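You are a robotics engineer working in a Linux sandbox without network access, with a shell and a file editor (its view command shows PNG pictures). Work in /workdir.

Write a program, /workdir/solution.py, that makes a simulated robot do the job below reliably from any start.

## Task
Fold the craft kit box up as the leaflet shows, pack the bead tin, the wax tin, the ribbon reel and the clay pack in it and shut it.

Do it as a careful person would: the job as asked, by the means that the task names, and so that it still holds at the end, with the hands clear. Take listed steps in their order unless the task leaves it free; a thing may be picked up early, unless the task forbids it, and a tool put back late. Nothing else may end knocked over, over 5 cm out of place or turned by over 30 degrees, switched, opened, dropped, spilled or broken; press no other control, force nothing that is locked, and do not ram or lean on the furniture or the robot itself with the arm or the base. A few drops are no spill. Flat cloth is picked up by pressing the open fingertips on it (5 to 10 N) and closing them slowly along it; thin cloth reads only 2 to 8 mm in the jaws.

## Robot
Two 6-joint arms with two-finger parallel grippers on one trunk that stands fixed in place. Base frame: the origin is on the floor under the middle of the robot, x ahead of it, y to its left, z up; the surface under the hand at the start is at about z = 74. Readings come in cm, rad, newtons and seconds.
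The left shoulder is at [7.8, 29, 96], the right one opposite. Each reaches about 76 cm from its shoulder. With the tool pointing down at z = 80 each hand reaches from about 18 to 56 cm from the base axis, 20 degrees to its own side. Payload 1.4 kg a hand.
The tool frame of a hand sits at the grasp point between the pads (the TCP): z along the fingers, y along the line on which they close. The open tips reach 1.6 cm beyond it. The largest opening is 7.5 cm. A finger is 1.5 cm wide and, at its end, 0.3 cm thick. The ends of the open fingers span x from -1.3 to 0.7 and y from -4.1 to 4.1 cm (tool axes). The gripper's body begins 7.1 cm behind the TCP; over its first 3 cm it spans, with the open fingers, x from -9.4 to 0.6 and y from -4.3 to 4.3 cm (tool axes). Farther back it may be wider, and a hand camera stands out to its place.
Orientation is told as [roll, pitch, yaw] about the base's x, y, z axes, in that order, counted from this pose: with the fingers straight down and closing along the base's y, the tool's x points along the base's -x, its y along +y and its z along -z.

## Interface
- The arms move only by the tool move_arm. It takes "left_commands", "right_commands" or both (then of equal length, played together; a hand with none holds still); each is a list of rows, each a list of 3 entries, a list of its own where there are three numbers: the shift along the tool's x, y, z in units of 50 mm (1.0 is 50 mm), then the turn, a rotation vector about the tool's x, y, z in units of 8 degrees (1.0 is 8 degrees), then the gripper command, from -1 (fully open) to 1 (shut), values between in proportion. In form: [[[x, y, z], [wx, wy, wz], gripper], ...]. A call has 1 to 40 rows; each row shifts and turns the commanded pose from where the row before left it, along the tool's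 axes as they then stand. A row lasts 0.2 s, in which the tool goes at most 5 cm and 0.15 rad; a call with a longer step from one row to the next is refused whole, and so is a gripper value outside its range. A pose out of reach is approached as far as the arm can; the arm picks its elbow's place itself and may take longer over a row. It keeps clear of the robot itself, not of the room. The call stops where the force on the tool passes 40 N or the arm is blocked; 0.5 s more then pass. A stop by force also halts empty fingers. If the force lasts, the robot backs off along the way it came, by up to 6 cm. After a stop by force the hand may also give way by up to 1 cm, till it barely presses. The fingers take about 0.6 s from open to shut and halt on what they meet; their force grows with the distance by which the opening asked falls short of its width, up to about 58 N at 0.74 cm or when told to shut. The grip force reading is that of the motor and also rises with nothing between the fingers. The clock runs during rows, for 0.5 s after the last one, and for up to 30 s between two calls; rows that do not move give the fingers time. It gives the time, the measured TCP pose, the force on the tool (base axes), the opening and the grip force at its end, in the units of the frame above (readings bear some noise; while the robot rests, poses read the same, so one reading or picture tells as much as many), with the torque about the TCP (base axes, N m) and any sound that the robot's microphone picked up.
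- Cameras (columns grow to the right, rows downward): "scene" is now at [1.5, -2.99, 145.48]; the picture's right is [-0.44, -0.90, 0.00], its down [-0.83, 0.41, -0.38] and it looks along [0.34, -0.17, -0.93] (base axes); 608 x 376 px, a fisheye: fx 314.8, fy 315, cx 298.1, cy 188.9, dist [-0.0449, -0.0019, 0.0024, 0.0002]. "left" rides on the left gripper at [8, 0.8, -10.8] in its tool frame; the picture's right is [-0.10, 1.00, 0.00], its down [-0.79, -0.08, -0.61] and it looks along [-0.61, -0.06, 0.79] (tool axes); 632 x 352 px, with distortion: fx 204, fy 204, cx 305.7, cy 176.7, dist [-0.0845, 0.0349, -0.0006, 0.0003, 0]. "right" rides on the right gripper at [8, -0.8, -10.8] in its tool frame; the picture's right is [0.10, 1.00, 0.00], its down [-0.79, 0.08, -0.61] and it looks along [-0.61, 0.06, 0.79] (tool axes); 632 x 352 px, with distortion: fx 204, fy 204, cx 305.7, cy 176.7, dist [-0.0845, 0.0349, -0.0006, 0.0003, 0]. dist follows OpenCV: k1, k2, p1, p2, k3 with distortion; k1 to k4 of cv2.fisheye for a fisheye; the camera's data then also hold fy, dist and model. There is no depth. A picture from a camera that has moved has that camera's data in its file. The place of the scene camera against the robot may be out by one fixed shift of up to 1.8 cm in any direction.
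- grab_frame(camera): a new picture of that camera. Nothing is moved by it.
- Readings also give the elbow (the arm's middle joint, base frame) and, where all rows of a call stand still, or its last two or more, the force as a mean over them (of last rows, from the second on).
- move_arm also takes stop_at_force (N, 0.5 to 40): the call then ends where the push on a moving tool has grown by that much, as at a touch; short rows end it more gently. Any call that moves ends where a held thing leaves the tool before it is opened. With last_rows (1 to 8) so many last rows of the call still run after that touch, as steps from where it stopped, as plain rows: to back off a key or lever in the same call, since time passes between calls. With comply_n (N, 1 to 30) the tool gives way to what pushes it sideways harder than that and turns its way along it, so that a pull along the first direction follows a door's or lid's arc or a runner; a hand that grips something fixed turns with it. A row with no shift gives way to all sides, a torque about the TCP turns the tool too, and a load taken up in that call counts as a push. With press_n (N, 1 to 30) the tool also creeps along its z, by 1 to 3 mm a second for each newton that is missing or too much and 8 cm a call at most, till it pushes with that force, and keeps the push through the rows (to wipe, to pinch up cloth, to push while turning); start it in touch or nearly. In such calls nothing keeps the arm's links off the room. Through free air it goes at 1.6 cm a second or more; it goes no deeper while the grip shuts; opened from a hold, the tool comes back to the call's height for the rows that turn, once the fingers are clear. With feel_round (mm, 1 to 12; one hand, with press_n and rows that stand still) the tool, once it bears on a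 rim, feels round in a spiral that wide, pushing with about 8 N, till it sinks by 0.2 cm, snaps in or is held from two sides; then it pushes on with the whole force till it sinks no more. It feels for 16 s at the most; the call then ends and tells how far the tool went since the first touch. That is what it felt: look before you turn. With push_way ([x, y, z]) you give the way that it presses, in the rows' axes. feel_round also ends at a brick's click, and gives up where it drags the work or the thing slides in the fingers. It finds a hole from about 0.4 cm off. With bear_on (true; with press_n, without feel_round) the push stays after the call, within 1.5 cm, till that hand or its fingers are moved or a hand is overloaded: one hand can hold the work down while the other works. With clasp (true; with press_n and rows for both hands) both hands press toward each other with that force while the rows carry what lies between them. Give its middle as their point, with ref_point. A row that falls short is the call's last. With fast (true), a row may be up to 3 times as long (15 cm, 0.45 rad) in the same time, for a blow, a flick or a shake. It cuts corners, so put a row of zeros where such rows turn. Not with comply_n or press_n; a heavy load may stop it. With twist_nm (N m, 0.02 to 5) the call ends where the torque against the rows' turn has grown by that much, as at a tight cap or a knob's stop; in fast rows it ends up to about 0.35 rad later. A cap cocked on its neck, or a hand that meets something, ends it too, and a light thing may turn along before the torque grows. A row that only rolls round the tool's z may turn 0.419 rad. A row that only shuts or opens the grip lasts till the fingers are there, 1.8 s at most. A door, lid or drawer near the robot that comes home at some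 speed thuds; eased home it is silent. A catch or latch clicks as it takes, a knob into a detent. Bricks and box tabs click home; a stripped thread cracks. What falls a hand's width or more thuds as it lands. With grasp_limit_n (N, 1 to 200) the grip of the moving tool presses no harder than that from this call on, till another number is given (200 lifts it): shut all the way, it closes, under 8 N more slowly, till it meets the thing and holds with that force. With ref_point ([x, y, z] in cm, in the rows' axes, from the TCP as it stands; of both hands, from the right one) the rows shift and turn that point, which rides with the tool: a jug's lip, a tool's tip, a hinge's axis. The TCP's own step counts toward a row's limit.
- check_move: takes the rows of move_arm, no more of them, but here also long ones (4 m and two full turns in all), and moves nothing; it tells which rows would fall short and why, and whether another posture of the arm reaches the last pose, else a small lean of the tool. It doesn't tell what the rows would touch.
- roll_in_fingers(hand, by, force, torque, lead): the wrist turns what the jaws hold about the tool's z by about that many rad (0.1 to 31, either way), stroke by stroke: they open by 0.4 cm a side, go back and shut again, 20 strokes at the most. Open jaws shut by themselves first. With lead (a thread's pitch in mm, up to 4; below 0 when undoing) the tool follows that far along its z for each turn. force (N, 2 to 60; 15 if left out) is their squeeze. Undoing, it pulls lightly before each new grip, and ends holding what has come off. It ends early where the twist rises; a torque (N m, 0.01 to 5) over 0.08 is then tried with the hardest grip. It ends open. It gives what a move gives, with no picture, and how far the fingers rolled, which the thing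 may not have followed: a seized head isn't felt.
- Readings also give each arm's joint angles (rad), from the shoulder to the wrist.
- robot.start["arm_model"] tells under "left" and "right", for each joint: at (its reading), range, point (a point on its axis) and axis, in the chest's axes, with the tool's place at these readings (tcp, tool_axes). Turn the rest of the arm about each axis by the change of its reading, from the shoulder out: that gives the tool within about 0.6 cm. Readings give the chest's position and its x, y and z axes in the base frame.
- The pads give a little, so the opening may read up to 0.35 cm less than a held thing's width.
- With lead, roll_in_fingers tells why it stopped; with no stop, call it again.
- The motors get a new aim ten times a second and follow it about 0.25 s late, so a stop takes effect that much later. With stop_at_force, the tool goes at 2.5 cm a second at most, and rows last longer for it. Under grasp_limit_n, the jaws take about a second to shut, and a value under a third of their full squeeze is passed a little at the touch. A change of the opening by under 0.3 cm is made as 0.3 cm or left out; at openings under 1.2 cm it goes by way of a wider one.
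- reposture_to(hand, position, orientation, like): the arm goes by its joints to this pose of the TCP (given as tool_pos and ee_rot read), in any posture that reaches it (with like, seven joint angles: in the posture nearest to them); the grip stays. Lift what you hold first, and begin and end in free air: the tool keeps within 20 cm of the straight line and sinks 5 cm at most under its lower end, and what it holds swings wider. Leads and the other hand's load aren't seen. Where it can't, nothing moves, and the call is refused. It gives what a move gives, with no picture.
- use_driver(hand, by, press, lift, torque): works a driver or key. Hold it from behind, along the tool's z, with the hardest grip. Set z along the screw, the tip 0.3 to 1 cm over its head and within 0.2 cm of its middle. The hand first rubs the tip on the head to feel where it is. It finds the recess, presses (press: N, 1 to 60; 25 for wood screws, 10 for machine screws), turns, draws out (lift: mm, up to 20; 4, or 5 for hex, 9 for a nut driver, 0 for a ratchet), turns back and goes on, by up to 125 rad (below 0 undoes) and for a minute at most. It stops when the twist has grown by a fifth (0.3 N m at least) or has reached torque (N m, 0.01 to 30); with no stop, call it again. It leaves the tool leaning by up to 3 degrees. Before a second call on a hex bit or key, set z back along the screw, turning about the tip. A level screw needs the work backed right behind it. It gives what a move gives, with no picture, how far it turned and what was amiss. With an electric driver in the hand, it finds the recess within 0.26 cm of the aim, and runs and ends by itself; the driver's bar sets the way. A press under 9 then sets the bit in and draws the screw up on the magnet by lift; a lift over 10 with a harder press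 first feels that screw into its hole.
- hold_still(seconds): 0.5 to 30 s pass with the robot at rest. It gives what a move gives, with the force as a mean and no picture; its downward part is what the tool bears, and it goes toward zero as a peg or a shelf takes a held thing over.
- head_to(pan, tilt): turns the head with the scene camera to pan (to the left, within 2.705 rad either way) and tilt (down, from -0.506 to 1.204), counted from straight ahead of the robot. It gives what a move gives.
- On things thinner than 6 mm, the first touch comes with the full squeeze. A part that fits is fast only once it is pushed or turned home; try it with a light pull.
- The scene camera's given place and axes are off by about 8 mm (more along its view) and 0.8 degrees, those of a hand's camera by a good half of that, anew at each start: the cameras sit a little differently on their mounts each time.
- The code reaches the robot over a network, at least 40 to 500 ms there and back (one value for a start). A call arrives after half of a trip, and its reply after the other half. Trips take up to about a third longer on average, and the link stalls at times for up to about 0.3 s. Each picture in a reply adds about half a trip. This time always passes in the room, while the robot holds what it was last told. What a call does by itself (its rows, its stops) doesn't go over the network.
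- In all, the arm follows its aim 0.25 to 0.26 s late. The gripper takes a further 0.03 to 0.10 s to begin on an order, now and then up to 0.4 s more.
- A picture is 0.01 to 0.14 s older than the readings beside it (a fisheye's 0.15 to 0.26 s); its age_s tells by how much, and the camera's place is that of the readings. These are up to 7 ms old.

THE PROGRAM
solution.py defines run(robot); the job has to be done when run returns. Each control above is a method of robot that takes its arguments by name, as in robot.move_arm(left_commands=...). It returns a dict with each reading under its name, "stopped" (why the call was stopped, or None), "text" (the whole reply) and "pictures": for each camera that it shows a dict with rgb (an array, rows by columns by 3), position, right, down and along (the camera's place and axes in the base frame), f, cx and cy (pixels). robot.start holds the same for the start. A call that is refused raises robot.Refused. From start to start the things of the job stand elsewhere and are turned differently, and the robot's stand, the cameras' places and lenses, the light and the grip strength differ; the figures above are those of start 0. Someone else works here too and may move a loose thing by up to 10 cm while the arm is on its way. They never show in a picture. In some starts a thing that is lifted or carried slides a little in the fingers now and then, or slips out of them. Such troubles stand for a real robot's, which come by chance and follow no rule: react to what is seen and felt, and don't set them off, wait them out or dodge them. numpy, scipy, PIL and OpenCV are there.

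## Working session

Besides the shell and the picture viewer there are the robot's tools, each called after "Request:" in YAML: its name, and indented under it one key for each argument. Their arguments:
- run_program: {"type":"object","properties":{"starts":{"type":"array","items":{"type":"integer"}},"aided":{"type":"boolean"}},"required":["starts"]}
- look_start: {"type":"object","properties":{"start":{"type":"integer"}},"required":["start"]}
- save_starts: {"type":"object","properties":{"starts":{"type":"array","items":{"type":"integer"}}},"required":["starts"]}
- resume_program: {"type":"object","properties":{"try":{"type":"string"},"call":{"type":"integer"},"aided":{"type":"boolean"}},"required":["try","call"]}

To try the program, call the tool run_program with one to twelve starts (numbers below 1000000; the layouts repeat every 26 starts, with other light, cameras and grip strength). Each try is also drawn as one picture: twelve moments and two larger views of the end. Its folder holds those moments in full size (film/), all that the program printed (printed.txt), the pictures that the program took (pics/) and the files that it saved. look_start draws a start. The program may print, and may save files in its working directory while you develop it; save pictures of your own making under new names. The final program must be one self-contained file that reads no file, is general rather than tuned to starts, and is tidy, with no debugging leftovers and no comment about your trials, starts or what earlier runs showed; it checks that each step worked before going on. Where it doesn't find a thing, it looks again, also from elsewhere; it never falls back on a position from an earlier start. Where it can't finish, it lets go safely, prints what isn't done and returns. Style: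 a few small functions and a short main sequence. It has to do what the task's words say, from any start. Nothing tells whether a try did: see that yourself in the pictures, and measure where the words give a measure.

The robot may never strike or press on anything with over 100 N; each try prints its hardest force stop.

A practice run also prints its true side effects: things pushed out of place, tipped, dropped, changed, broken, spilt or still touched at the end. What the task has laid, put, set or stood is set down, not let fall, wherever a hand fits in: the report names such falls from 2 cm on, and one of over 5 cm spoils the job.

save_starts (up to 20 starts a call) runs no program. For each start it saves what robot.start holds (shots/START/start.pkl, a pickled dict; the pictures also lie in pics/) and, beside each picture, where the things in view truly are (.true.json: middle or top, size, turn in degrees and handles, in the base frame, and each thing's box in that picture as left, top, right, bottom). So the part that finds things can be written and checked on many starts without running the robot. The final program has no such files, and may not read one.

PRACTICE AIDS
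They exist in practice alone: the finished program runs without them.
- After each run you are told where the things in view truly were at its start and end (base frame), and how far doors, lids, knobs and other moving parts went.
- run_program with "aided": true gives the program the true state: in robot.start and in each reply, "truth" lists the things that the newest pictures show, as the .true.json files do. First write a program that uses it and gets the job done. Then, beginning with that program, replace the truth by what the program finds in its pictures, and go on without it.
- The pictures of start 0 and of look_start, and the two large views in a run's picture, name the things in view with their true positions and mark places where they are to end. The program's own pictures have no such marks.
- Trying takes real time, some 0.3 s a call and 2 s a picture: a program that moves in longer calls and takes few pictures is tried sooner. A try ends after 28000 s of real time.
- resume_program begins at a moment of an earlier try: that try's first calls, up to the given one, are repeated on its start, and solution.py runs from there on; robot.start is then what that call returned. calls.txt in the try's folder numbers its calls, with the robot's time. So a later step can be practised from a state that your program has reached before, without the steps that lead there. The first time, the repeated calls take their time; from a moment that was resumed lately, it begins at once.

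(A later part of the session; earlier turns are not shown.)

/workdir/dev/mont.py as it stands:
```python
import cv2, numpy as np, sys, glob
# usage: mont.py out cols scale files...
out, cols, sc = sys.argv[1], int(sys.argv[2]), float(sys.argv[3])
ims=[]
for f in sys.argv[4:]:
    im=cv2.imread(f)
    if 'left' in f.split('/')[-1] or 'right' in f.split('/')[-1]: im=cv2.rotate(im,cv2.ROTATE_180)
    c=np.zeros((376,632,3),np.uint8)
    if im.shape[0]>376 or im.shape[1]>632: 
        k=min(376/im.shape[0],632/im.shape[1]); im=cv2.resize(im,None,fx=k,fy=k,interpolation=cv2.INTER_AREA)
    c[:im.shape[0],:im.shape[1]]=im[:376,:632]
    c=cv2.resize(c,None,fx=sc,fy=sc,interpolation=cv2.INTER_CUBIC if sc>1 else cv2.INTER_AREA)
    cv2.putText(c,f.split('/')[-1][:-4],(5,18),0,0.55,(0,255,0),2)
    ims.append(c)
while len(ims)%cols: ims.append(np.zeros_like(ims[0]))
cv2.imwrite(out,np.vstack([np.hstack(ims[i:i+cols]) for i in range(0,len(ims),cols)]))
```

View /workdir/tmp/a.png

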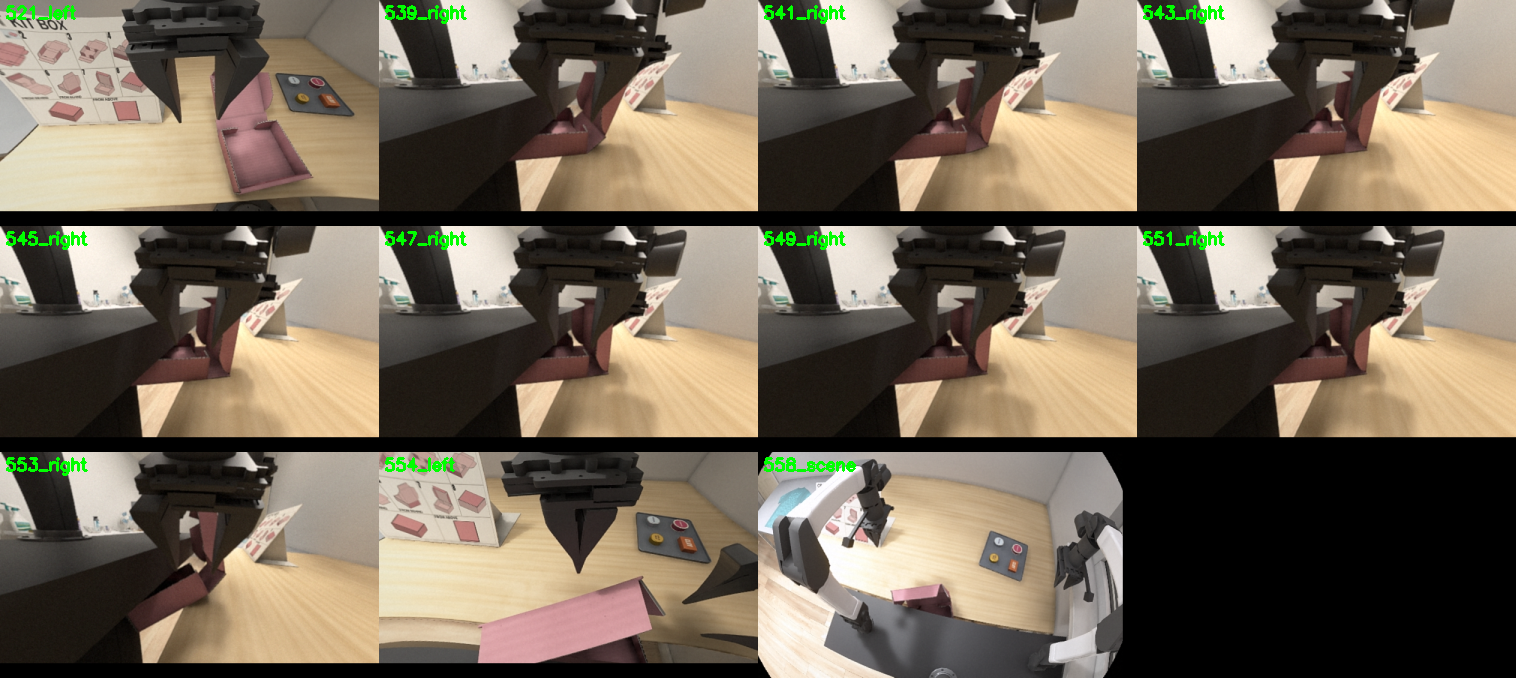

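```bash
cd /workdir; ls dev; wc -l dev/*.py
```

```text
base0.py
base1.py
devlib.py
dry.py
e1.py
e10.py
e11.py
e12.py
e13.py
e14.py
e15.py
e16.py
e17.py
e18.py
e19.py
e2.py
e20.py
e21.py
e22.py
e23.py
e24.py
e25.py
e26.py
e27.py
e28.py
e3.py
e4.py
e5.py
e6.py
e7.py
e8.py
e9.py
fit1.py
fit2.py
geo.py
kin.py
last.sh
mk.sh
mont.py
ops1.py
ops2.py
ops3.py
ops4.py
ops5.py
p1_motion.py
p2_model.py
top.py
vz.py
   17 dev/base0.py
  120 dev/base1.py
   59 dev/devlib.py
    5 dev/dry.py
   21 dev/e1.py
   30 dev/e10.py
   30 dev/e11.py
   30 dev/e12.py
   28 dev/e13.py
   32 dev/e14.py
   18 dev/e15.py
    9 dev/e16.py
    8 dev/e17.py
    7 dev/e18.py
   17 dev/e19.py
   26 dev/e2.py
   20 dev/e20.py
   14 dev/e21.py
   13 dev/e22.py
   16 dev/e23.py
   22 dev/e24.py
   32 dev/e25.py
   25 dev/e26.py
   11 dev/e27.py
   12 dev/e28.py
   32 dev/e3.py
   28 dev/e4.py
   21 dev/e5.py
   27 dev/e6.py
   38 dev/e7.py
   34 dev/e8.py
   36 dev/e9.py
   11 dev/fit1.py
   10 dev/fit2.py
   17 dev/geo.py
   49 dev/kin.py
   16 dev/mont.py
   28 dev/ops1.py
   50 dev/ops2.py
   42 dev/ops3.py
   37 dev/ops4.py
   49 dev/ops5.py
  197 dev/p1_motion.py
  139 dev/p2_model.py
   11 dev/top.py
   20 dev/vz.py
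 1514 total
```

```bash
cd /workdir; cat dev/p1_motion.py
```

```text
from collections import namedtuple
from copy import copy

import cv2
import numpy as np
from scipy.spatial.transform import Rotation

TABLE = 74.0
DOWN = np.diag([-1.0, 1.0, -1.0])
TIP = np.array([-0.3, 0.0, 1.6])
WRIST = np.array([-4.4, 0.0, -16.63])
UPPER, FORE, LINK, BEND = 26.4, 25.225, 7.4, 0.2402
LOW = np.array([-2.5, -1.5, 0.34, -1.53, 0.05, -2.05])
HIGH = np.array([2.5, 2.03, 3.0, 1.53, 3.09, 2.05])
STIFFNESS = np.array([80.0, 80, 80, 10, 10, 10])
PLAY = np.radians([0.25, 1.15, 0.95, 0.9, 0.6, 0.9])
OPEN = 7.5

# A point of the tool (off) is to be at a place (at), turned as R, with this opening, pushing with this force.
Way = namedtuple('Way', 'at R off width force')


def vec(*a):
    return np.array(a, float)


def turn(axis, degrees):
    """Rotation matrices about x (0), y (1) or z (2)."""
    a = np.radians(degrees)
    i, j = (axis + 1) % 3, (axis + 2) % 3
    R = np.zeros(np.shape(a) + (3, 3))
    R[..., axis, axis] = 1
    R[..., i, i] = R[..., j, j] = np.cos(a)
    R[..., j, i], R[..., i, j] = np.sin(a), -np.sin(a)
    return R


def apply(R, v):
    return np.einsum('...ij,...j->...i', R, v)


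def inverse(side, p, R):
    """Joint angles for TCP poses; side is 1 for the left arm and -1 for the right one."""
    w = p + apply(R, WRIST) - vec(6, 30 * side, 96)
    heading = np.arctan2(w[..., 1], w[..., 0])
    M = turn(2, -np.degrees(heading)) @ R @ DOWN
    pitch = np.arctan2(M[..., 0, 2], M[..., 2, 2])
    r = np.hypot(w[..., 0], w[..., 1]) - 2 + LINK * np.sin(pitch)
    z = w[..., 2] + LINK * np.cos(pitch)
    c = (r * r + z * z - UPPER ** 2 - FORE ** 2) / (2 * UPPER * FORE)
    elbow = np.arccos(np.clip(c, -1, 1))
    q2 = np.arctan2(r, z) - np.arctan2(FORE * np.sin(elbow), UPPER + FORE * np.cos(elbow))
    q3 = elbow + BEND - np.maximum(c - 1, 0)
    return np.stack([-side * heading, q2, q3, np.pi + pitch - q2 - q3,
                     np.pi / 2 - side * np.arcsin(np.clip(M[..., 1, 2], -1, 1)),
                     side * np.arctan2(M[..., 1, 0], M[..., 1, 1])], -1)


def forward(side, q):
    """TCP place and axes, and a point and the axis of each joint."""
    d = np.degrees(q)
    H = turn(2, -side * d[..., 0])
    A = H @ turn(1, d[..., 1])
    B = A @ turn(1, d[..., 2] - np.degrees(BEND))
    C = H @ turn(1, d[..., 1:4].sum(-1) - 180)
    R = C @ turn(0, side * (d[..., 4] - 90)) @ turn(2, side * d[..., 5]) @ DOWN
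    shoulder = vec(6, 30 * side, 96) + 2 * H[..., 0]
    elbow = shoulder + UPPER * A[..., 2]
    knuckle = elbow + FORE * B[..., 2]
    wrist = knuckle - LINK * C[..., 2]
    points = np.stack([shoulder - 2 * H[..., 0], shoulder, elbow, knuckle, wrist, wrist], -2)
    axes = np.stack([-side * H[..., 2], H[..., 1], H[..., 1], H[..., 1], side * C[..., 0], -side * R[..., 2]], -2)
    return wrist - apply(R, WRIST), R, points, axes


def loaded(side, at, R, off, force):
    """Joint angles of a pose, and the angles to aim at so that the soft arm pushes with a force there."""
    q = inverse(side, at - apply(R, off), R)
    _, _, points, axes = forward(side, q)
    torque = np.einsum('...ij,...j->...i', np.cross(axes, (at[..., None, :] - points) / 100), force)
    return q, q + torque / STIFFNESS


def slack(q):
    """How far the joints are from their ends, in rad."""
    return np.minimum(q - LOW, HIGH - q).min(-1)


def between(a, b, step, n=1):
    """Ways from a to b, a row apart."""
    spin = Rotation.from_matrix(a.R.T @ b.R).as_rotvec()
    span = max(np.linalg.norm(b.at - a.at), np.linalg.norm(spin) * 14, np.linalg.norm(b.force - a.force) / 4)
    n = max(n, int(np.ceil(span / step)))
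    mix = lambda x, y, t: x + (y - x) * t
    return [Way(mix(a.at, b.at, t), a.R @ Rotation.from_rotvec(spin * t).as_matrix(), mix(a.off, b.off, t),
                a.width if b.width is None else mix(a.width, b.width, t), mix(a.force, b.force, t)) for t in np.arange(1, n + 1) / n]


class Arm:
    """Turns wanted poses into rows, making up for the softness and the friction of the joints."""

    def __init__(self, rig, name):
        self.rig, self.name, self.side = rig, name, 1 if name == 'left' else -1
        self.adopt()

    def read(self, what):
        return np.array(self.rig.reply[f'{self.name}_{what}'], float)

    def pose(self):
        return self.read('tool_pos'), Rotation.from_euler('xyz', self.read('ee_rot')).as_matrix() @ DOWN

    def point(self, off=TIP):
        p, R = self.pose()
        return p + R @ off

    def adopt(self, width=None):
        p, R = self.aim = self.pose()
        self.way = Way(p + R @ TIP, R, TIP, float(self.read('gripper_width')) if width is None else width, np.zeros(3))
        self.q, self.play = inverse(self.side, p, R), np.zeros(6)

    def anchor(self):
        """Makes the commanded pose a known one again."""
        self.adopt(self.way.width)
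        p, R = self.aim
        self.rig.call('reposture_to', hand=self.name, position=p.tolist(),
                      orientation=Rotation.from_matrix(R @ DOWN).as_euler('xyz').tolist())

    def here(self, goal):
        """The present way, told for the same point of the tool as the goal."""
        return self.way._replace(at=self.way.at + self.way.R @ (goal.off - self.way.off), off=goal.off)

    def rows(self, ways, step, n=1):
        rows = []
        for goal in ways:
            for way in between(self.here(goal), goal, step, n):
                q, aim = loaded(self.side, way.at, way.R, way.off, way.force)
                self.play = np.clip(self.play + (q - self.q) / 0.008, -1, 1)
                self.q = q
                rows += self.reach(*forward(self.side, np.clip(aim + PLAY * self.play, LOW, HIGH))[:2], way.width)
            self.way = way
        return rows

    def reach(self, p, R, width):
        p0, R0 = self.aim
        spin = Rotation.from_matrix(R0.T @ R).as_rotvec()
        n = int(max(np.linalg.norm(p - p0) / 4.9, np.linalg.norm(spin) / 0.147)) + 1
        self.aim = p, R
        return [[((R0 @ Rotation.from_rotvec(spin * i / n).as_matrix()).T @ (p - p0) / n / 5).tolist(),
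                 (spin / n / np.radians(8)).tolist(), float(np.clip(1 - 2 * width / OPEN, -1, 1))] for i in range(n)]

    def go(self, ways, step=1.0, still=0, **options):
        """Plays the ways; tells whether they ran to their end."""
        rows = self.rows(ways, step)
        rows += [[[0, 0, 0], [0, 0, 0], rows[-1][2]]] * still
        for i in range(0, len(rows), 40):
            if self.rig.call('move_arm', **{self.name + '_commands': rows[i:i + 40]}, **options)['stopped']:
                self.anchor()
                return False
        return True

    def grip(self, width, limit=200, still=0):
        return self.go([self.way._replace(width=width)], still=still, grasp_limit_n=limit)

    def swing(self, way):
        """Goes to a way by the joints."""
        q0, q1 = self.q, inverse(self.side, way.at - way.R @ way.off, way.R)
        n = int(np.abs(q1 - q0).max() / 0.1) + 1
        p, R = forward(self.side, q0 + (q1 - q0) * np.arange(1, n + 1)[:, None] / n)[:2]
        return self.go([way._replace(at=p[i] + R[i] @ way.off, R=R[i]) for i in range(n)], step=4.5)


class Rig:
    def __init__(self, robot):
        self.robot, self.reply = robot, robot.start
        self.left, self.right = Arm(self, 'left'), Arm(self, 'right')

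    def call(self, control, **arguments):
        self.reply = getattr(self.robot, control)(**arguments)
        return self.reply

    def together(self, moves, step=1.0, **options):
        """Plays lists of ways of the two arms side by side, way for way."""
        rows = {arm: [] for arm in moves}
        for ways in zip(*moves.values()):
            n = max(len(between(arm.here(way), way, step)) for arm, way in zip(moves, ways))
            for arm, way in zip(moves, ways):
                rows[arm] += arm.rows([way], step, n)
            for part in rows.values():
                part += [[[0, 0, 0], [0, 0, 0], part[-1][2]]] * (max(map(len, rows.values())) - len(part))
        for i in range(0, len(rows[self.left]), 40):
            if self.call('move_arm', left_commands=rows[self.left][i:i + 40], right_commands=rows[self.right][i:i + 40], **options)['stopped']:
                self.left.anchor(), self.right.anchor()
                return False
        return True

    def picture(self, camera):
        return self.robot.grab_frame(camera=camera)['pictures'][camera]
```

```bash
cd /workdir; cat dev/p2_model.py dev/devlib.py dev/mk.sh dev/last.sh
```

```text
# ---------------------------------------------------------------- the box, the hands and the planner

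CARD = 0.3


def across(points):
    """A panel that is the same on both sides of the blank's middle line."""
    return points + [(u, -v) for u, v in reversed(points)]


# The flat blank: u runs from the front to the lid, v to the left. Each panel: parent, point and axis of its crease, outline.
PANELS = {
    'base': (None, None, None, across([(-7.65, 8.65), (7.65, 8.65)])),
    'front': ('base', (-7.65, 0), (0, 1), across([(-12.45, 8.75), (-7.65, 8.75)])),
    'top': ('front', (-12.45, 0), (0, 1), across([(-13.14, 8.4), (-12.45, 8.4)])),
    'inner': ('top', (-13.14, 0), (0, 1), across([(-17.7, 8.35), (-13.14, 8.35)])),
    'back': ('base', (7.65, 0), (0, -1), across([(7.65, 8.6), (12.45, 8.6)])),
    'lid': ('back', (12.45, 0), (0, -1), across([(12.45, 8.2), (26.75, 8.2)])),
    'tuck': ('lid', (26.75, 0), (0, -1), across([(26.75, 7.5), (30.8, 6.5)])),
}
for s, name in ((1, 'left'), (-1, 'right')):
    for part, parent, point, axis, outline in (
            ('side', 'base', (0, 8.65), (s, 0), [(-7.32, 8.65), (7.32, 8.65), (7.32, 13.45), (-7.32, 13.45)]),
            ('front ear', name + ' side', (-7.32, 0), (0, 1), [(-7.32, 8.9), (-7.32, 13.35), (-12.2, 13.35), (-13.15, 12.4), (-13.15, 8.9)]),
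            ('back ear', name + ' side', (7.32, 0), (0, -1), [(7.32, 8.9), (7.32, 13.35), (11.8, 13.35), (12.7, 12.4), (12.7, 8.9)]),
            ('wing', 'lid', (0, 8.2), (s, 0), [(12.8, 8.2), (14.5, 10.3), (16, 11.5), (17.8, 12.1), (25.1, 12.1), (26.2, 8.2)])):
        PANELS[f'{name} {part}'] = (parent, (point[0], s * point[1]), axis, [(u, s * v) for u, v in outline])


class Box:
    """Where the box is and how far each crease is folded, in degrees."""

    def __init__(self, x, y, yaw, angles=()):
        self.origin, self.yaw, self.R = vec(x, y, TABLE), yaw, turn(2, yaw)
        self.angles = {**dict.fromkeys(PANELS, 0.0), **dict(angles)}

    def folded(self, **angles):
        box = copy(self)
        box.angles = {**self.angles, **{k.replace('_', ' '): a for k, a in angles.items()}}
        return box

    def tilted(self, degrees, u):
        """The box tipped about a line across its base; the front rises with the angle."""
        box = self.folded()
        box.R = self.R @ turn(1, degrees)
        box.origin = self.origin + (self.R - box.R) @ vec(u, 0, 0)
        return box

    def frame(self, panel):
        """Turn and shift that take a panel from the flat blank to its place, in the box's axes."""
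        parent, point, axis, _ = PANELS[panel]
        if parent is None:
            return np.eye(3), vec(0, 0, CARD / 2)
        R, t = self.frame(parent)
        fold, point = turn(int(axis[0] == 0), sum(axis) * self.angles[panel]), vec(*point, 0)
        return R @ fold, t + R @ (point - fold @ point)

    def on(self, panel, u, v, w=0.0):
        R, t = self.frame(panel)
        return R @ vec(u, v, w) + t

    def world(self, p):
        return self.origin + np.asarray(p) @ self.R.T

    def local(self, p):
        return (p - self.origin) @ self.R

    def way(self, at, R, width=None, force=(0, 0, 0), off=TIP):
        """A way given in the box's axes."""
        return Way(self.world(at), self.R @ R @ DOWN, off, width, self.R @ vec(*force))


def finger(width, side):
    """The end of one finger in the tool's frame."""
    return TIP + vec(0, side * width / 2, 0)


def hand_balls(side, width):
    """Balls that fill the hand, in the tool's frame: x, y, z and radius."""
    balls = [(x, y, -7, 1.9) for x in (-7.5, -4.4, -1.3) for y in (-2.5, 0, 2.5)]
    balls += [(-4.4, 0, z, 3.2) for z in (-11, -14, -17)] + [(x, 0.8 * side, -12, r) for x, r in ((1, 1.4), (4, 1.4), (8.7, 2.4))]
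    for s in (-1, 1):
        balls += [(x, s * (width / 2 + r), z, r) for x, z, r in (
            (-0.2, 0.9, 0.4), (-0.2, -1, 0.55), (-1.9, -1, 0.55), (-0.5, -3.3, 1), (-3.4, -3.3, 1), (-1, -5, 1.4), (-5.5, -5, 1.4))]
    return np.array(balls)


def arm_balls(side, q, width):
    """Balls that fill the hand, the wrist and the forearm at these joint angles."""
    p, R, joints, _ = forward(side, q)
    hand = hand_balls(side, width)
    elbow, knuckle, wrist = joints[:, 2:3], joints[:, 3:4], joints[:, 4:5]
    centres = [p[:, None] + hand[:, :3] @ R.transpose(0, 2, 1), (wrist + knuckle) / 2]
    centres += [knuckle + (elbow - knuckle) * t for t in (0, 0.2, 0.4, 0.6)]
    return np.concatenate(centres, 1), np.concatenate([hand[:, 3], np.full(5, 4.0)])


def apart(a, b):
    """The least distance between two sets of balls."""
    (p, r), (q, s) = a, b
    return (np.linalg.norm(p[..., :, None, :] - q[..., None, :, :], axis=-1) - r[:, None] - s).min()


class Plan:
    """Ways of one arm with their cost: own preference, joint limits and nearness to the robot's own mount."""

    def __init__(self, arm, ways, cost=0.0, **notes):
        self.arm, self.ways, self.notes = arm, ways, notes
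        at, R, off, force = (np.array([getattr(w, k) for w in ways]) for k in ('at', 'R', 'off', 'force'))
        q, aim = loaded(arm.side, at, R, off, force)
        self.slack = min(slack(q).min(), slack(aim).min())
        self.balls = centres, radii = arm_balls(arm.side, q, max(w.width or 0 for w in ways))
        self.mount = (np.hypot(np.maximum(centres[..., 0] - 17.5, 0), np.maximum(centres[..., 2] - 88, 0)) - radii).min()
        self.cost = cost + 300 * max(0.2 - self.slack, 0) + 1000 * (self.slack < 0.03) + 15 * max(2.5 - self.mount, 0)

    def keep_from(self, balls, distance=3.0):
        self.gap = apart(self.balls, balls)
        self.cost += 15 * max(distance - self.gap, 0)
        return self


def cheapest(plans):
    return min(plans, key=lambda plan: plan.cost)


def cheapest_pair(first, second, distance=4.0):
    """The best plan for a hand that holds still in its last way, and the best one for the other hand beside it."""
    first, second = (sorted(plans, key=lambda plan: plan.cost)[:60] for plans in (first, second))
    best = np.inf, None, None
    for a in first:
        for b in second:
            if a.cost + b.cost < best[0]:
                gap = apart((a.balls[0][-1], a.balls[1]), b.balls)
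                cost = a.cost + b.cost + 15 * max(distance - gap, 0)
                if cost < best[0]:
                    best, b.gap = (cost, a, b), gap
    return best[1:]


import pickle, time
np.set_printoptions(legacy="1.25", precision=1, suppress=True, linewidth=200)
LOG = open('log.txt', 'w')
def say(*a): print(*[round(x, 1) if isinstance(x, float) else x for x in a], file=LOG, flush=True)
SHORT = {'front wall': 'F', 'wall top': 'T', 'inner wall': 'I', 'right side': 'RS', 'left side': 'LS', 'right front ear': 'rfe', 'left front ear': 'lfe',
         'right back ear': 'rbe', 'left back ear': 'lbe', 'back wall': 'B', 'lid': 'L', 'left lid wing': 'lw', 'lid flap': 'tk', 'right lid wing': 'rw'}
rx = lambda d: turn(0, d); ry = lambda d: turn(1, d); rz = lambda d: turn(2, d)
class Dev(Rig):
    def __init__(s, robot):
        s.T = {}; s.shots = []; super().__init__(robot); s.note(s.reply)
    def note(s, r):
        for t in r.get('truth', []): s.T[t['name']] = t
        b = s.T.get('craft kit box')
        if b: s.c = vec(b['centre'][0], b['centre'][1], TABLE); s.B = rz(b['yaw'] + 90)
    def call(s, control, **a):
        r = super().call(control, **a); s.note(r)
        if r['stopped']: say('   STOP', r['stopped'][:110])
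        for l in r['text'].lower().split('\n'):
            if any(x in l for x in ('sound', 'heard', 'click', 'thud', 'micro')): say('   SOUND', l[:150])
        return r
    def picture(s, camera):
        x = s.robot.grab_frame(camera=camera); s.note(x); P = x['pictures'][camera]
        s.shots.append(dict(camera=camera, P=P, T=dict(s.T), r={k: v for k, v in s.reply.items() if k not in ('pictures', 'text', 'arm_model', 'truth')}))
        pickle.dump(s.shots, open('shots.pkl', 'wb'))
        return P
    def pic(s, *cams):
        for c in cams: s.picture(c)
    @property
    def box(s):
        N = {'front wall': 'front', 'wall top': 'top', 'inner wall': 'inner', 'back wall': 'back', 'left lid wing': 'left wing', 'right lid wing': 'right wing', 'tuck flap': 'tuck', 'lid flap': 'tuck'}
        b = s.T['craft kit box']
        t = b['tilt'] if b['tilt'] > 8 else 0
        return Box(*(vec(*b['centre']) - rz(b['yaw'] + 90) @ vec(7.65 * (1 - np.cos(np.radians(t))), 0, 0))[:2], b['yaw'] + 90, {N.get(n[14:], n[14:]): t['now'] for n, t in s.T.items() if 'now' in t})
    def ang(s, short):
        return next(t['now'] for n, t in s.T.items() if SHORT.get(n[14:], n[14:]) == short)
    def W(s, at, Rb, width=None, F=(0, 0, 0), off=TIP):
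        return Way(s.c + s.B @ vec(*at), s.B @ Rb @ DOWN, off, width, s.B @ vec(*F))
    def tip(s, arm, off=TIP): return s.B.T @ (arm.point(off) - s.c)
    def log(s, arm, tag=''):
        w = arm.way
        f = lambda v, p=1: ','.join('%.*f' % (p, x) for x in v)
        say('%s t%.0f %s at %s err %s F %s w%.1f |' % (tag, s.reply['time_s'], arm.name[0], f(s.tip(arm, w.off)), f(s.B.T @ (arm.point(w.off) - w.at)), f(s.B.T @ arm.read('ft_force'), 0), arm.read('gripper_width')), s.state())
    def state(s):
        b = s.T.get('craft kit box')
        if not b: return ''
        now = {SHORT.get(n[14:], n[14:]): round(t['now']) for n, t in s.T.items() if 'now' in t}; old = getattr(s, 'old', {}); s.old = dict(old)
        new = {k: v for k, v in now.items() if abs(v - old.get(k, 0)) >= 1}; s.old.update(new)
        return 'box %.1f %.1f %.1f y%d t%d ' % (*b['centre'], b['yaw'] + 90, b['tilt']) + ' '.join('%s%d' % kv for kv in new.items())
    def go(s, arm, ways, tag='', **kw):
        ok = arm.go(ways, **kw)
        if tag: s.log(arm, tag)
        return ok

def show(tag, *plans):
    for p in plans: say('PLAN', tag, p.arm.name, p.notes, 'cost %.0f slack %.2f mount %.1f gap %.1f' % (p.cost, p.slack, p.mount, getattr(p, 'gap', 99)))
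def begin(robot):
    D = Dev(robot); D.left.anchor(); D.right.anchor(); D.pic('scene'); return D, D.left, D.right
#!/bin/bash
cd /workdir/dev; cat p[0-9]_*.py devlib.py "$@" > ../solution.py; python3 -m py_compile ../solution.py
#!/bin/bash
# prints log of the newest run and builds tmp/a.png ; args: cols scale
cd /workdir; d=$(ls -d runs/* | tail -1); echo $d; cut -c1-300 $d/log.txt; tail -5 $d/printed.txt
f=$(ls $d/pics/*.png | grep -v 000_ | tail -n +${3:-1}); [ -n "$f" ] && python3 dev/mont.py tmp/a.png ${1:-4} ${2:-0.7} $f; date
```

```bash
cd /workdir/dev; for f in ops2 ops3 ops4 ops5; do echo "#### $f"; cat $f.py; done
```

```text
#### ops2
Z = vec(0, 0, 1)
def leaning(box, arm, at, pitch, yaw):
    """Box-frame turn of a tool that is yawed against the arm's heading and pitched away from the shoulder."""
    p = box.world(at); h = np.degrees(np.arctan2(p[1] - 30 * arm.side, p[0] - 6))
    return turn(2, h - box.yaw) @ turn(1, -pitch) @ turn(2, yaw)
def raised(way, z): return way._replace(at=vec(*way.at[:2], TABLE + z), force=np.zeros(3))
def rise(arm, z=12, width=None):
    w = arm.way; at = arm.point(w.off)
    arm.go([w._replace(force=np.zeros(3), at=at + Z * .5, width=width), raised(w._replace(at=at, width=width), z)], step=2)
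def park(arm, z=24):
    arm.swing(Way(vec(30, 30 * arm.side, TABLE + z), DOWN, TIP, arm.way.width, np.zeros(3)))
def wall_grips(box, arm, s, us=(0,), rolls=(0, 10, 20, 30), then=()):
    for u in us:
      for flip in (0, 180):
        for roll in rolls:
            for slant in range(-30, 41, 10):
                R = turn(0, -s * roll) @ turn(1, -slant) @ turn(2, flip)
                at = box.folded(left_side=90 - roll, right_side=90 - roll).on('left side' if s > 0 else 'right side', u, s * 10.6)
                at0 = box.on('left side' if s > 0 else 'right side', u, s * 11.5)
                yield Plan(arm, [box.way(at0 + 6 * Z, R, 5), box.way(at0 - Z, R, 5), box.way(at, R, 5)] + [b.way(at, R, 5) for b in then], abs(roll - 10) * .3 + abs(slant) * .2, flip=flip, roll=roll, slant=slant, u=u)
def take(arm, plan, limit=30):
    arm.swing(raised(plan.ways[0], 13)); arm.go(plan.ways[:2], step=1.5)
    arm.go([plan.ways[2]._replace(width=0)], grasp_limit_n=limit); arm.grip(0, limit)

BLADE = np.array([(x, y, -3.6) for x in (0.8, -3.6) for y in (-1.25, 1.25)])
def tipped(towards, degrees):
    """Leans an upright thing towards a level direction."""
    return Rotation.from_rotvec(np.cross(Z, towards) * np.radians(degrees)).as_matrix()
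def ear_sweeps(box, arm, s, e, rho=4.2, end=140):
    angles = np.radians([0, 25, 50, 75, 100, 120, end])
    normals = [vec(-e * np.sin(a), s * -np.cos(a), 0) * -1 for a in angles]
    path = [vec(e * (7.32 + rho * np.cos(a)), s * (8.9 - rho * np.sin(a)), 1.3 + 1.2 * np.sin(min(a, 1.57))) + .6 * n for a, n in zip(angles, normals)]
    start = path[0] + vec(0, s * 2.2, 0)
    weights = (3, 3, 2, .5, .2, .5, 1)
    for pitch in range(-10, 46, 10):
        for yaw in range(-90, 91, 30):
          for l0, l1 in ((0, 0), (15, 0), (30, 0), (15, 15), (30, 15), (30, 30), (40, 15)):
            R0 = leaning(box, arm, path[3], pitch, yaw)
            Rs = [tipped(n, l) @ R0 for n, l in zip(normals, np.interp(angles, [.9, 1.8], [l0, l1]))]
            bad = [(-(BLADE @ (R @ DOWN).T) @ n).max() for R, n in zip(Rs, normals)]
            cost = 6 * np.dot(weights, np.maximum(bad, 0)) + .1 * (l0 + l1)
            ways = [box.way(start + 6 * Z, Rs[0], 0), box.way(start, Rs[0], 0)] + [box.way(p, R, 0) for p, R in zip(path, Rs)]
            ways += [ways[-3], ways[-4], ways[-4]._replace(at=ways[-4].at + 5.5 * Z)]
            plan = Plan(arm, ways, cost, pitch=pitch, yaw=yaw, lean=(l0, l1), bad=np.array(bad))
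            plan.cost += 15 * max(0, 5.5 - (plan.balls[0][:, :15, 2] - plan.balls[1][:15]).min() + TABLE)
            yield plan
def carried(way, box, goal):
    return way._replace(at=goal.world(box.local(way.at)), R=goal.R @ box.R.T @ way.R)
def holding(arm): return Plan(arm, [arm.way])
def last(plan): return plan.balls[0][-1], plan.balls[1]
#### ops3
def roll_overs(box, arm, tilt=18):
    for flip in (1, -1):
      for v in (0, -3, 3):
        for slant in range(-30, 41, 10):
          for lean in (30, 20):
            O = lambda l: turn(1, -l) @ turn(0, slant) @ turn(2, 90 * flip)
            face = vec(-.6, -flip * .8, -.5)
            up = box.tilted(tilt, 7.65)
            ways = [up.way(vec(-20.5, v, 6), O(lean + tilt), 0, off=face), up.way(vec(-20.5, v, .3), O(lean + tilt), 0, off=face)]
            boxes = [up, up]
            def push(b, a, top, inner, r, w, R, off, N, S=0):
                c = b.folded(front=a, top=top, inner=inner)
                boxes.append(b); ways.append(b.way(c.on('inner', -r, v, -.15), R, w, c.frame('inner')[0] @ vec(S, 0, N), off))
            for t, a, S in ((1, -3, 1), (1, 12, 1.2), (1, 28, 1), (.8, 44, .5), (.5, 58, 0)):
                push(box.tilted(tilt * t, 7.65), a, 5, 4, 17.7, 0, O(lean + tilt * t), face, 1.5, S)
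            for a, top, inner, r, l, w, N in ((75, 8, 5, 16.2, lean, 0, 2), (91, 10, 8, 16.4, lean, 0, 3), (91, 30, 8, 16.4, lean, 0, 4), (91, 50, 8, 16.4, lean, 3, 4), (91, 70, 8, 16.4, lean, 4.8, 4), (91, 88, 8, 16.4, lean * .8, 4.8, 4),
                                           (91, 92, 28, 16.4, lean / 2, 4.2, 5), (91, 92, 50, 16.3, 5, 3.4, 5), (91, 92, 72, 16.1, 0, 2.2, 1), (90, 90, 86, 16.1, 0, 1.4, 0)):
                push(box, a, top, inner, r, w, O(l), finger(w, -flip), N)
            plan = Plan(arm, ways, abs(v) + (30 - lean) * .5 + abs(slant - 15 * flip) * .2, flip=flip, v=v, slant=slant, lean=lean)
            plan.boxes = boxes
            yield plan
def settle(arm):
    p, R = arm.pose()
    arm.way = arm.way._replace(at=p + R @ arm.way.off, R=R); arm.q = inverse(arm.side, p, R)
def with_wall(way, box, s, degrees):
    """The holder's way after it has turned its wall up by so many degrees."""
    spin, pivot = box.R @ turn(0, s * degrees) @ box.R.T, box.world(vec(0, s * 8.65, .15))
    return way._replace(at=pivot + spin @ (way.at - pivot), R=spin @ way.R)

def compliance(arm):
    w = arm.way; _, _, points, axes = forward(arm.side, arm.q)
    J = np.cross(axes, (w.at - points) / 100)
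    return 100 * J.T @ (J / STIFFNESS[:, None])
def insist(arm, most=12, within=.45, tries=3):
    """Pushes harder till the tool is at its place; gives the extra force."""
    first = arm.way.force
    for _ in range(tries):
        miss = arm.way.at - arm.point(arm.way.off)
        if np.linalg.norm(miss) < within: break
        force = arm.way.force + np.linalg.solve(compliance(arm) + .1 * np.eye(3), miss)
        arm.go([arm.way._replace(force=force * min(1, most / np.linalg.norm(force)))])
    return arm.way.force - first
#### ops4
FLAPS = {'left side': ((0, 8.65), 90, 4.8), 'right side': ((0, -8.65), -90, 4.8), 'left wing': ((21, 8.2), 90, 3.9), 'right wing': ((21, -8.2), -90, 3.9), 'tuck': ((26.75, 0), 0, 3.95)}
def flap_plans(box, arm, name, top=40):
    (u, v), heading, length = FLAPS[name]
    F = turn(2, heading)
    for shift in (0, -2, 2):
      for flip in (1, -1):
        for slant in range(-10, 31, 10):
            def way(x, z, tilt, w, N=0, flip=flip, slant=slant, shift=shift, pin=True, side=0):
                R = F @ turn(1, -tilt) @ turn(2, 90 * flip) @ turn(1, -slant)
                return box.way(vec(u, v, z) + F @ vec(x, shift, 0), R, w, -N * Z - side * F[:, 0], finger(w, flip) if pin else TIP)
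            d = 6 - length
            yield Plan(arm, [way(-d, 7, -2, 7.5), way(-d, .3, -2, 7.5, 30), way(-d, .3, top, 6, 30), way(-4.5, .3, top, 2, 30)], abs(shift) + abs(slant - 5) * .3, way=way, flip=flip, slant=slant, shift=shift, length=length)
def width(arm): return float(arm.read('gripper_width'))
def cycle(D, arm, plan, name, th, S=16, N=30, top=40, gap=1.5, step=.5):
    way = plan.notes['way']; flip = plan.notes['flip']; L = plan.notes['length']
    d = min(7.5 - gap - L * np.cos(np.radians(th)), L + .3)
    o = ['%s %.0f d%.1f' % (name, th, d)]
    def note(tag):
        w = width(arm); p = arm.point(finger(w, flip)); a, b = way(0, 0, 0, 0).at, way(1, 0, 0, 0).at
        y = arm.pose()[1][:, 1] * -flip
        o.append('| %s t%.0f a%.0f w%.2f g%.0f x%.1f' % (tag, np.degrees(np.arcsin(y[2])), D.box.angles[name], w, arm.read('grip_force'), (p - a) @ (b - a)))
        return float((p - a) @ (b - a))
    arm.swing(way(-d, 7, -2, 7.5))
    if th < 50:
        arm.go([way(-d, 1.3, -2, 7.5), way(3.75 - d, .15, -2, 7.5, N, pin=False)], step=1.3, grasp_limit_n=200)
        arm.go([way(3.75 - d, .15, -2, 7.5 - gap - 1.6, N, pin=False)], step=9, still=3, grasp_limit_n=S); x = note('sq')
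        d = np.clip(width(arm) - L * np.cos(np.radians(th)), .5, 5); ways = []
        for t in np.linspace(0, top, 5)[1:]:
            a = np.radians(t); w = d * np.cos(a) + np.sqrt(max(L * L - (L * np.sin(np.radians(th)) + d * np.sin(a)) ** 2, 0))
            ways.append(way(x, .3, t, w, N, side=4)._replace(width=max(w - 1.2, 0)))
        arm.go(ways[:2], step=step); note('up'); arm.go(ways[2:], step=step); note('top')
    else:
        x = -d; arm.go([way(-d, 1.3, 15, 7.5), way(-d, .3, 18, 7.5, N), way(-d, .3, 35, 5, N)], step=1, grasp_limit_n=S); note('pin')
    arm.go([way(x, .3, 35, 1.8, N, side=4)._replace(width=0)], step=.6, still=3); note('shut')
    arm.go([way(x, .3, 20, 7.5, N / 2)], step=1.5, grasp_limit_n=200)
    arm.go([way(x, 1, 20, 7.5), way(x, 7, 0, 7.5)], step=2)
    say(*o, 't%.0f' % D.reply['time_s'], D.state())
#### ops5
def off_table(plan, least=1.5):
    """Adds the cost of coming near the table with anything but the fingers' ends."""
    centres, radii = plan.balls
    big = radii > 0.9
    plan.floor = (centres[:, big, 2] - radii[big]).min() - TABLE
    plan.cost += 15 * max(least - plan.floor, 0)
    return plan
def blend(a, b, t):
    return Box(*(a.origin + (b.origin - a.origin) * t)[:2], a.yaw + (b.yaw - a.yaw) * t, a.angles)
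def tip_ups(arm, s, boxes):
    """Pinches a side wall of the tray and takes it through these places."""
    for u in (-2, 0, 2):
        for slant in range(-10, 51, 10):
            R = turn(1, -slant)
            b = boxes[0]; at = vec(u, s * 8.65, 2.0); back = R @ Z
            ways = [b.way(at + 7 * back, R, 4), b.way(at + 3.5 * back, R, 4), b.way(at, R, 4)]
            ways += [b.way(at, R, 0)._replace(force=-3 * Z) for b in boxes[1:]]
            yield off_table(Plan(arm, ways, abs(slant - 30) * .1, u=u, slant=slant))
def tipping(a, b):
    return [blend(a, b, min(t / 75, 1)).tilted(t, 7.65) for t in (0, 10, 20, 30, 45, 60, 75, 88)] + [b.tilted(50, 7.65)]
EDGE = np.array([(x, 0, 1.6 - h) for h in np.arange(0, 5, .25) for x in (0.7, -1.3 - h)])
def ear_presses(box, arm, s, e):
    for flip in (0, 180):
      for pitch in range(-10, 41, 10):
        R = turn(1, -pitch) @ turn(2, flip)
        edge = (EDGE - TIP) @ (R @ DOWN).T + 1.5 * Z
        lead = (-e * edge[edge[:, 2] < 4.6, 0]).max()
        def way(a, g, w, z=1.5): return box.way(vec(e * (7.32 - a + lead), s * (8.8 - g + w / 2), z), R, w)
        ways = [way(-4, 3.6, 5, 8), way(-4, 3.6, 5), way(0, 3.6, 5), way(2.2, 3.2, 4.4), way(3.4, 2.4, 3.2), way(4.4, 1.5, 1.9), way(5, 1.35, 1.5),
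                way(3, 3, 4.4), way(-1, 3.6, 5), way(-2, 3.6, 5, 8)]
        yield off_table(Plan(arm, ways, 4 * lead, flip=flip, pitch=pitch, lead=lead))
def front_grips(box, arm, then=()):
    for v in (-4, 0, 4):
        for flip in (1, -1):
            for slant in range(-40, 41, 10):
                R = turn(0, slant) @ turn(2, 90 * flip); at = vec(-7.3, v, 2.2)
                yield Plan(arm, [box.way(at + 6 * Z, R, 4), box.way(at, R, 4)] + [b.way(at, R, 4) for b in then], abs(slant) * .1, v=v, flip=flip, slant=slant)
def lid_pushes(box, arm, states):
    for v in (-3, 0, 3):
        for pitch in range(0, 41, 10):
            ways = []; first_pitch = pitch
            for back, lid, force in states:
                pitch = first_pitch * np.interp(back + lid, [45, 100], [1, 0]); R = turn(1, -pitch)
                b = box.folded(back=back, lid=lid); corner = b.on('lid', 26.75, v, -.15)
                if back + lid < 95: at = corner + vec(1.0 + 2.2 * np.tan(np.radians(pitch)), 0, -2.2)
                else: at = b.on('lid', 24.2, v, -.15) + vec(1.0, 0, 0)
                ways.append(box.way(at, R, 0, b.frame('lid')[0] @ vec(0, 0, force)))
            first = ways[0]._replace(at=ways[0].at + box.R @ vec(2.5, 0, 0), force=np.zeros(3))
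            yield Plan(arm, [first._replace(at=first.at + 8 * Z), first] + ways, first_pitch * .3, v=v, pitch=first_pitch)
```

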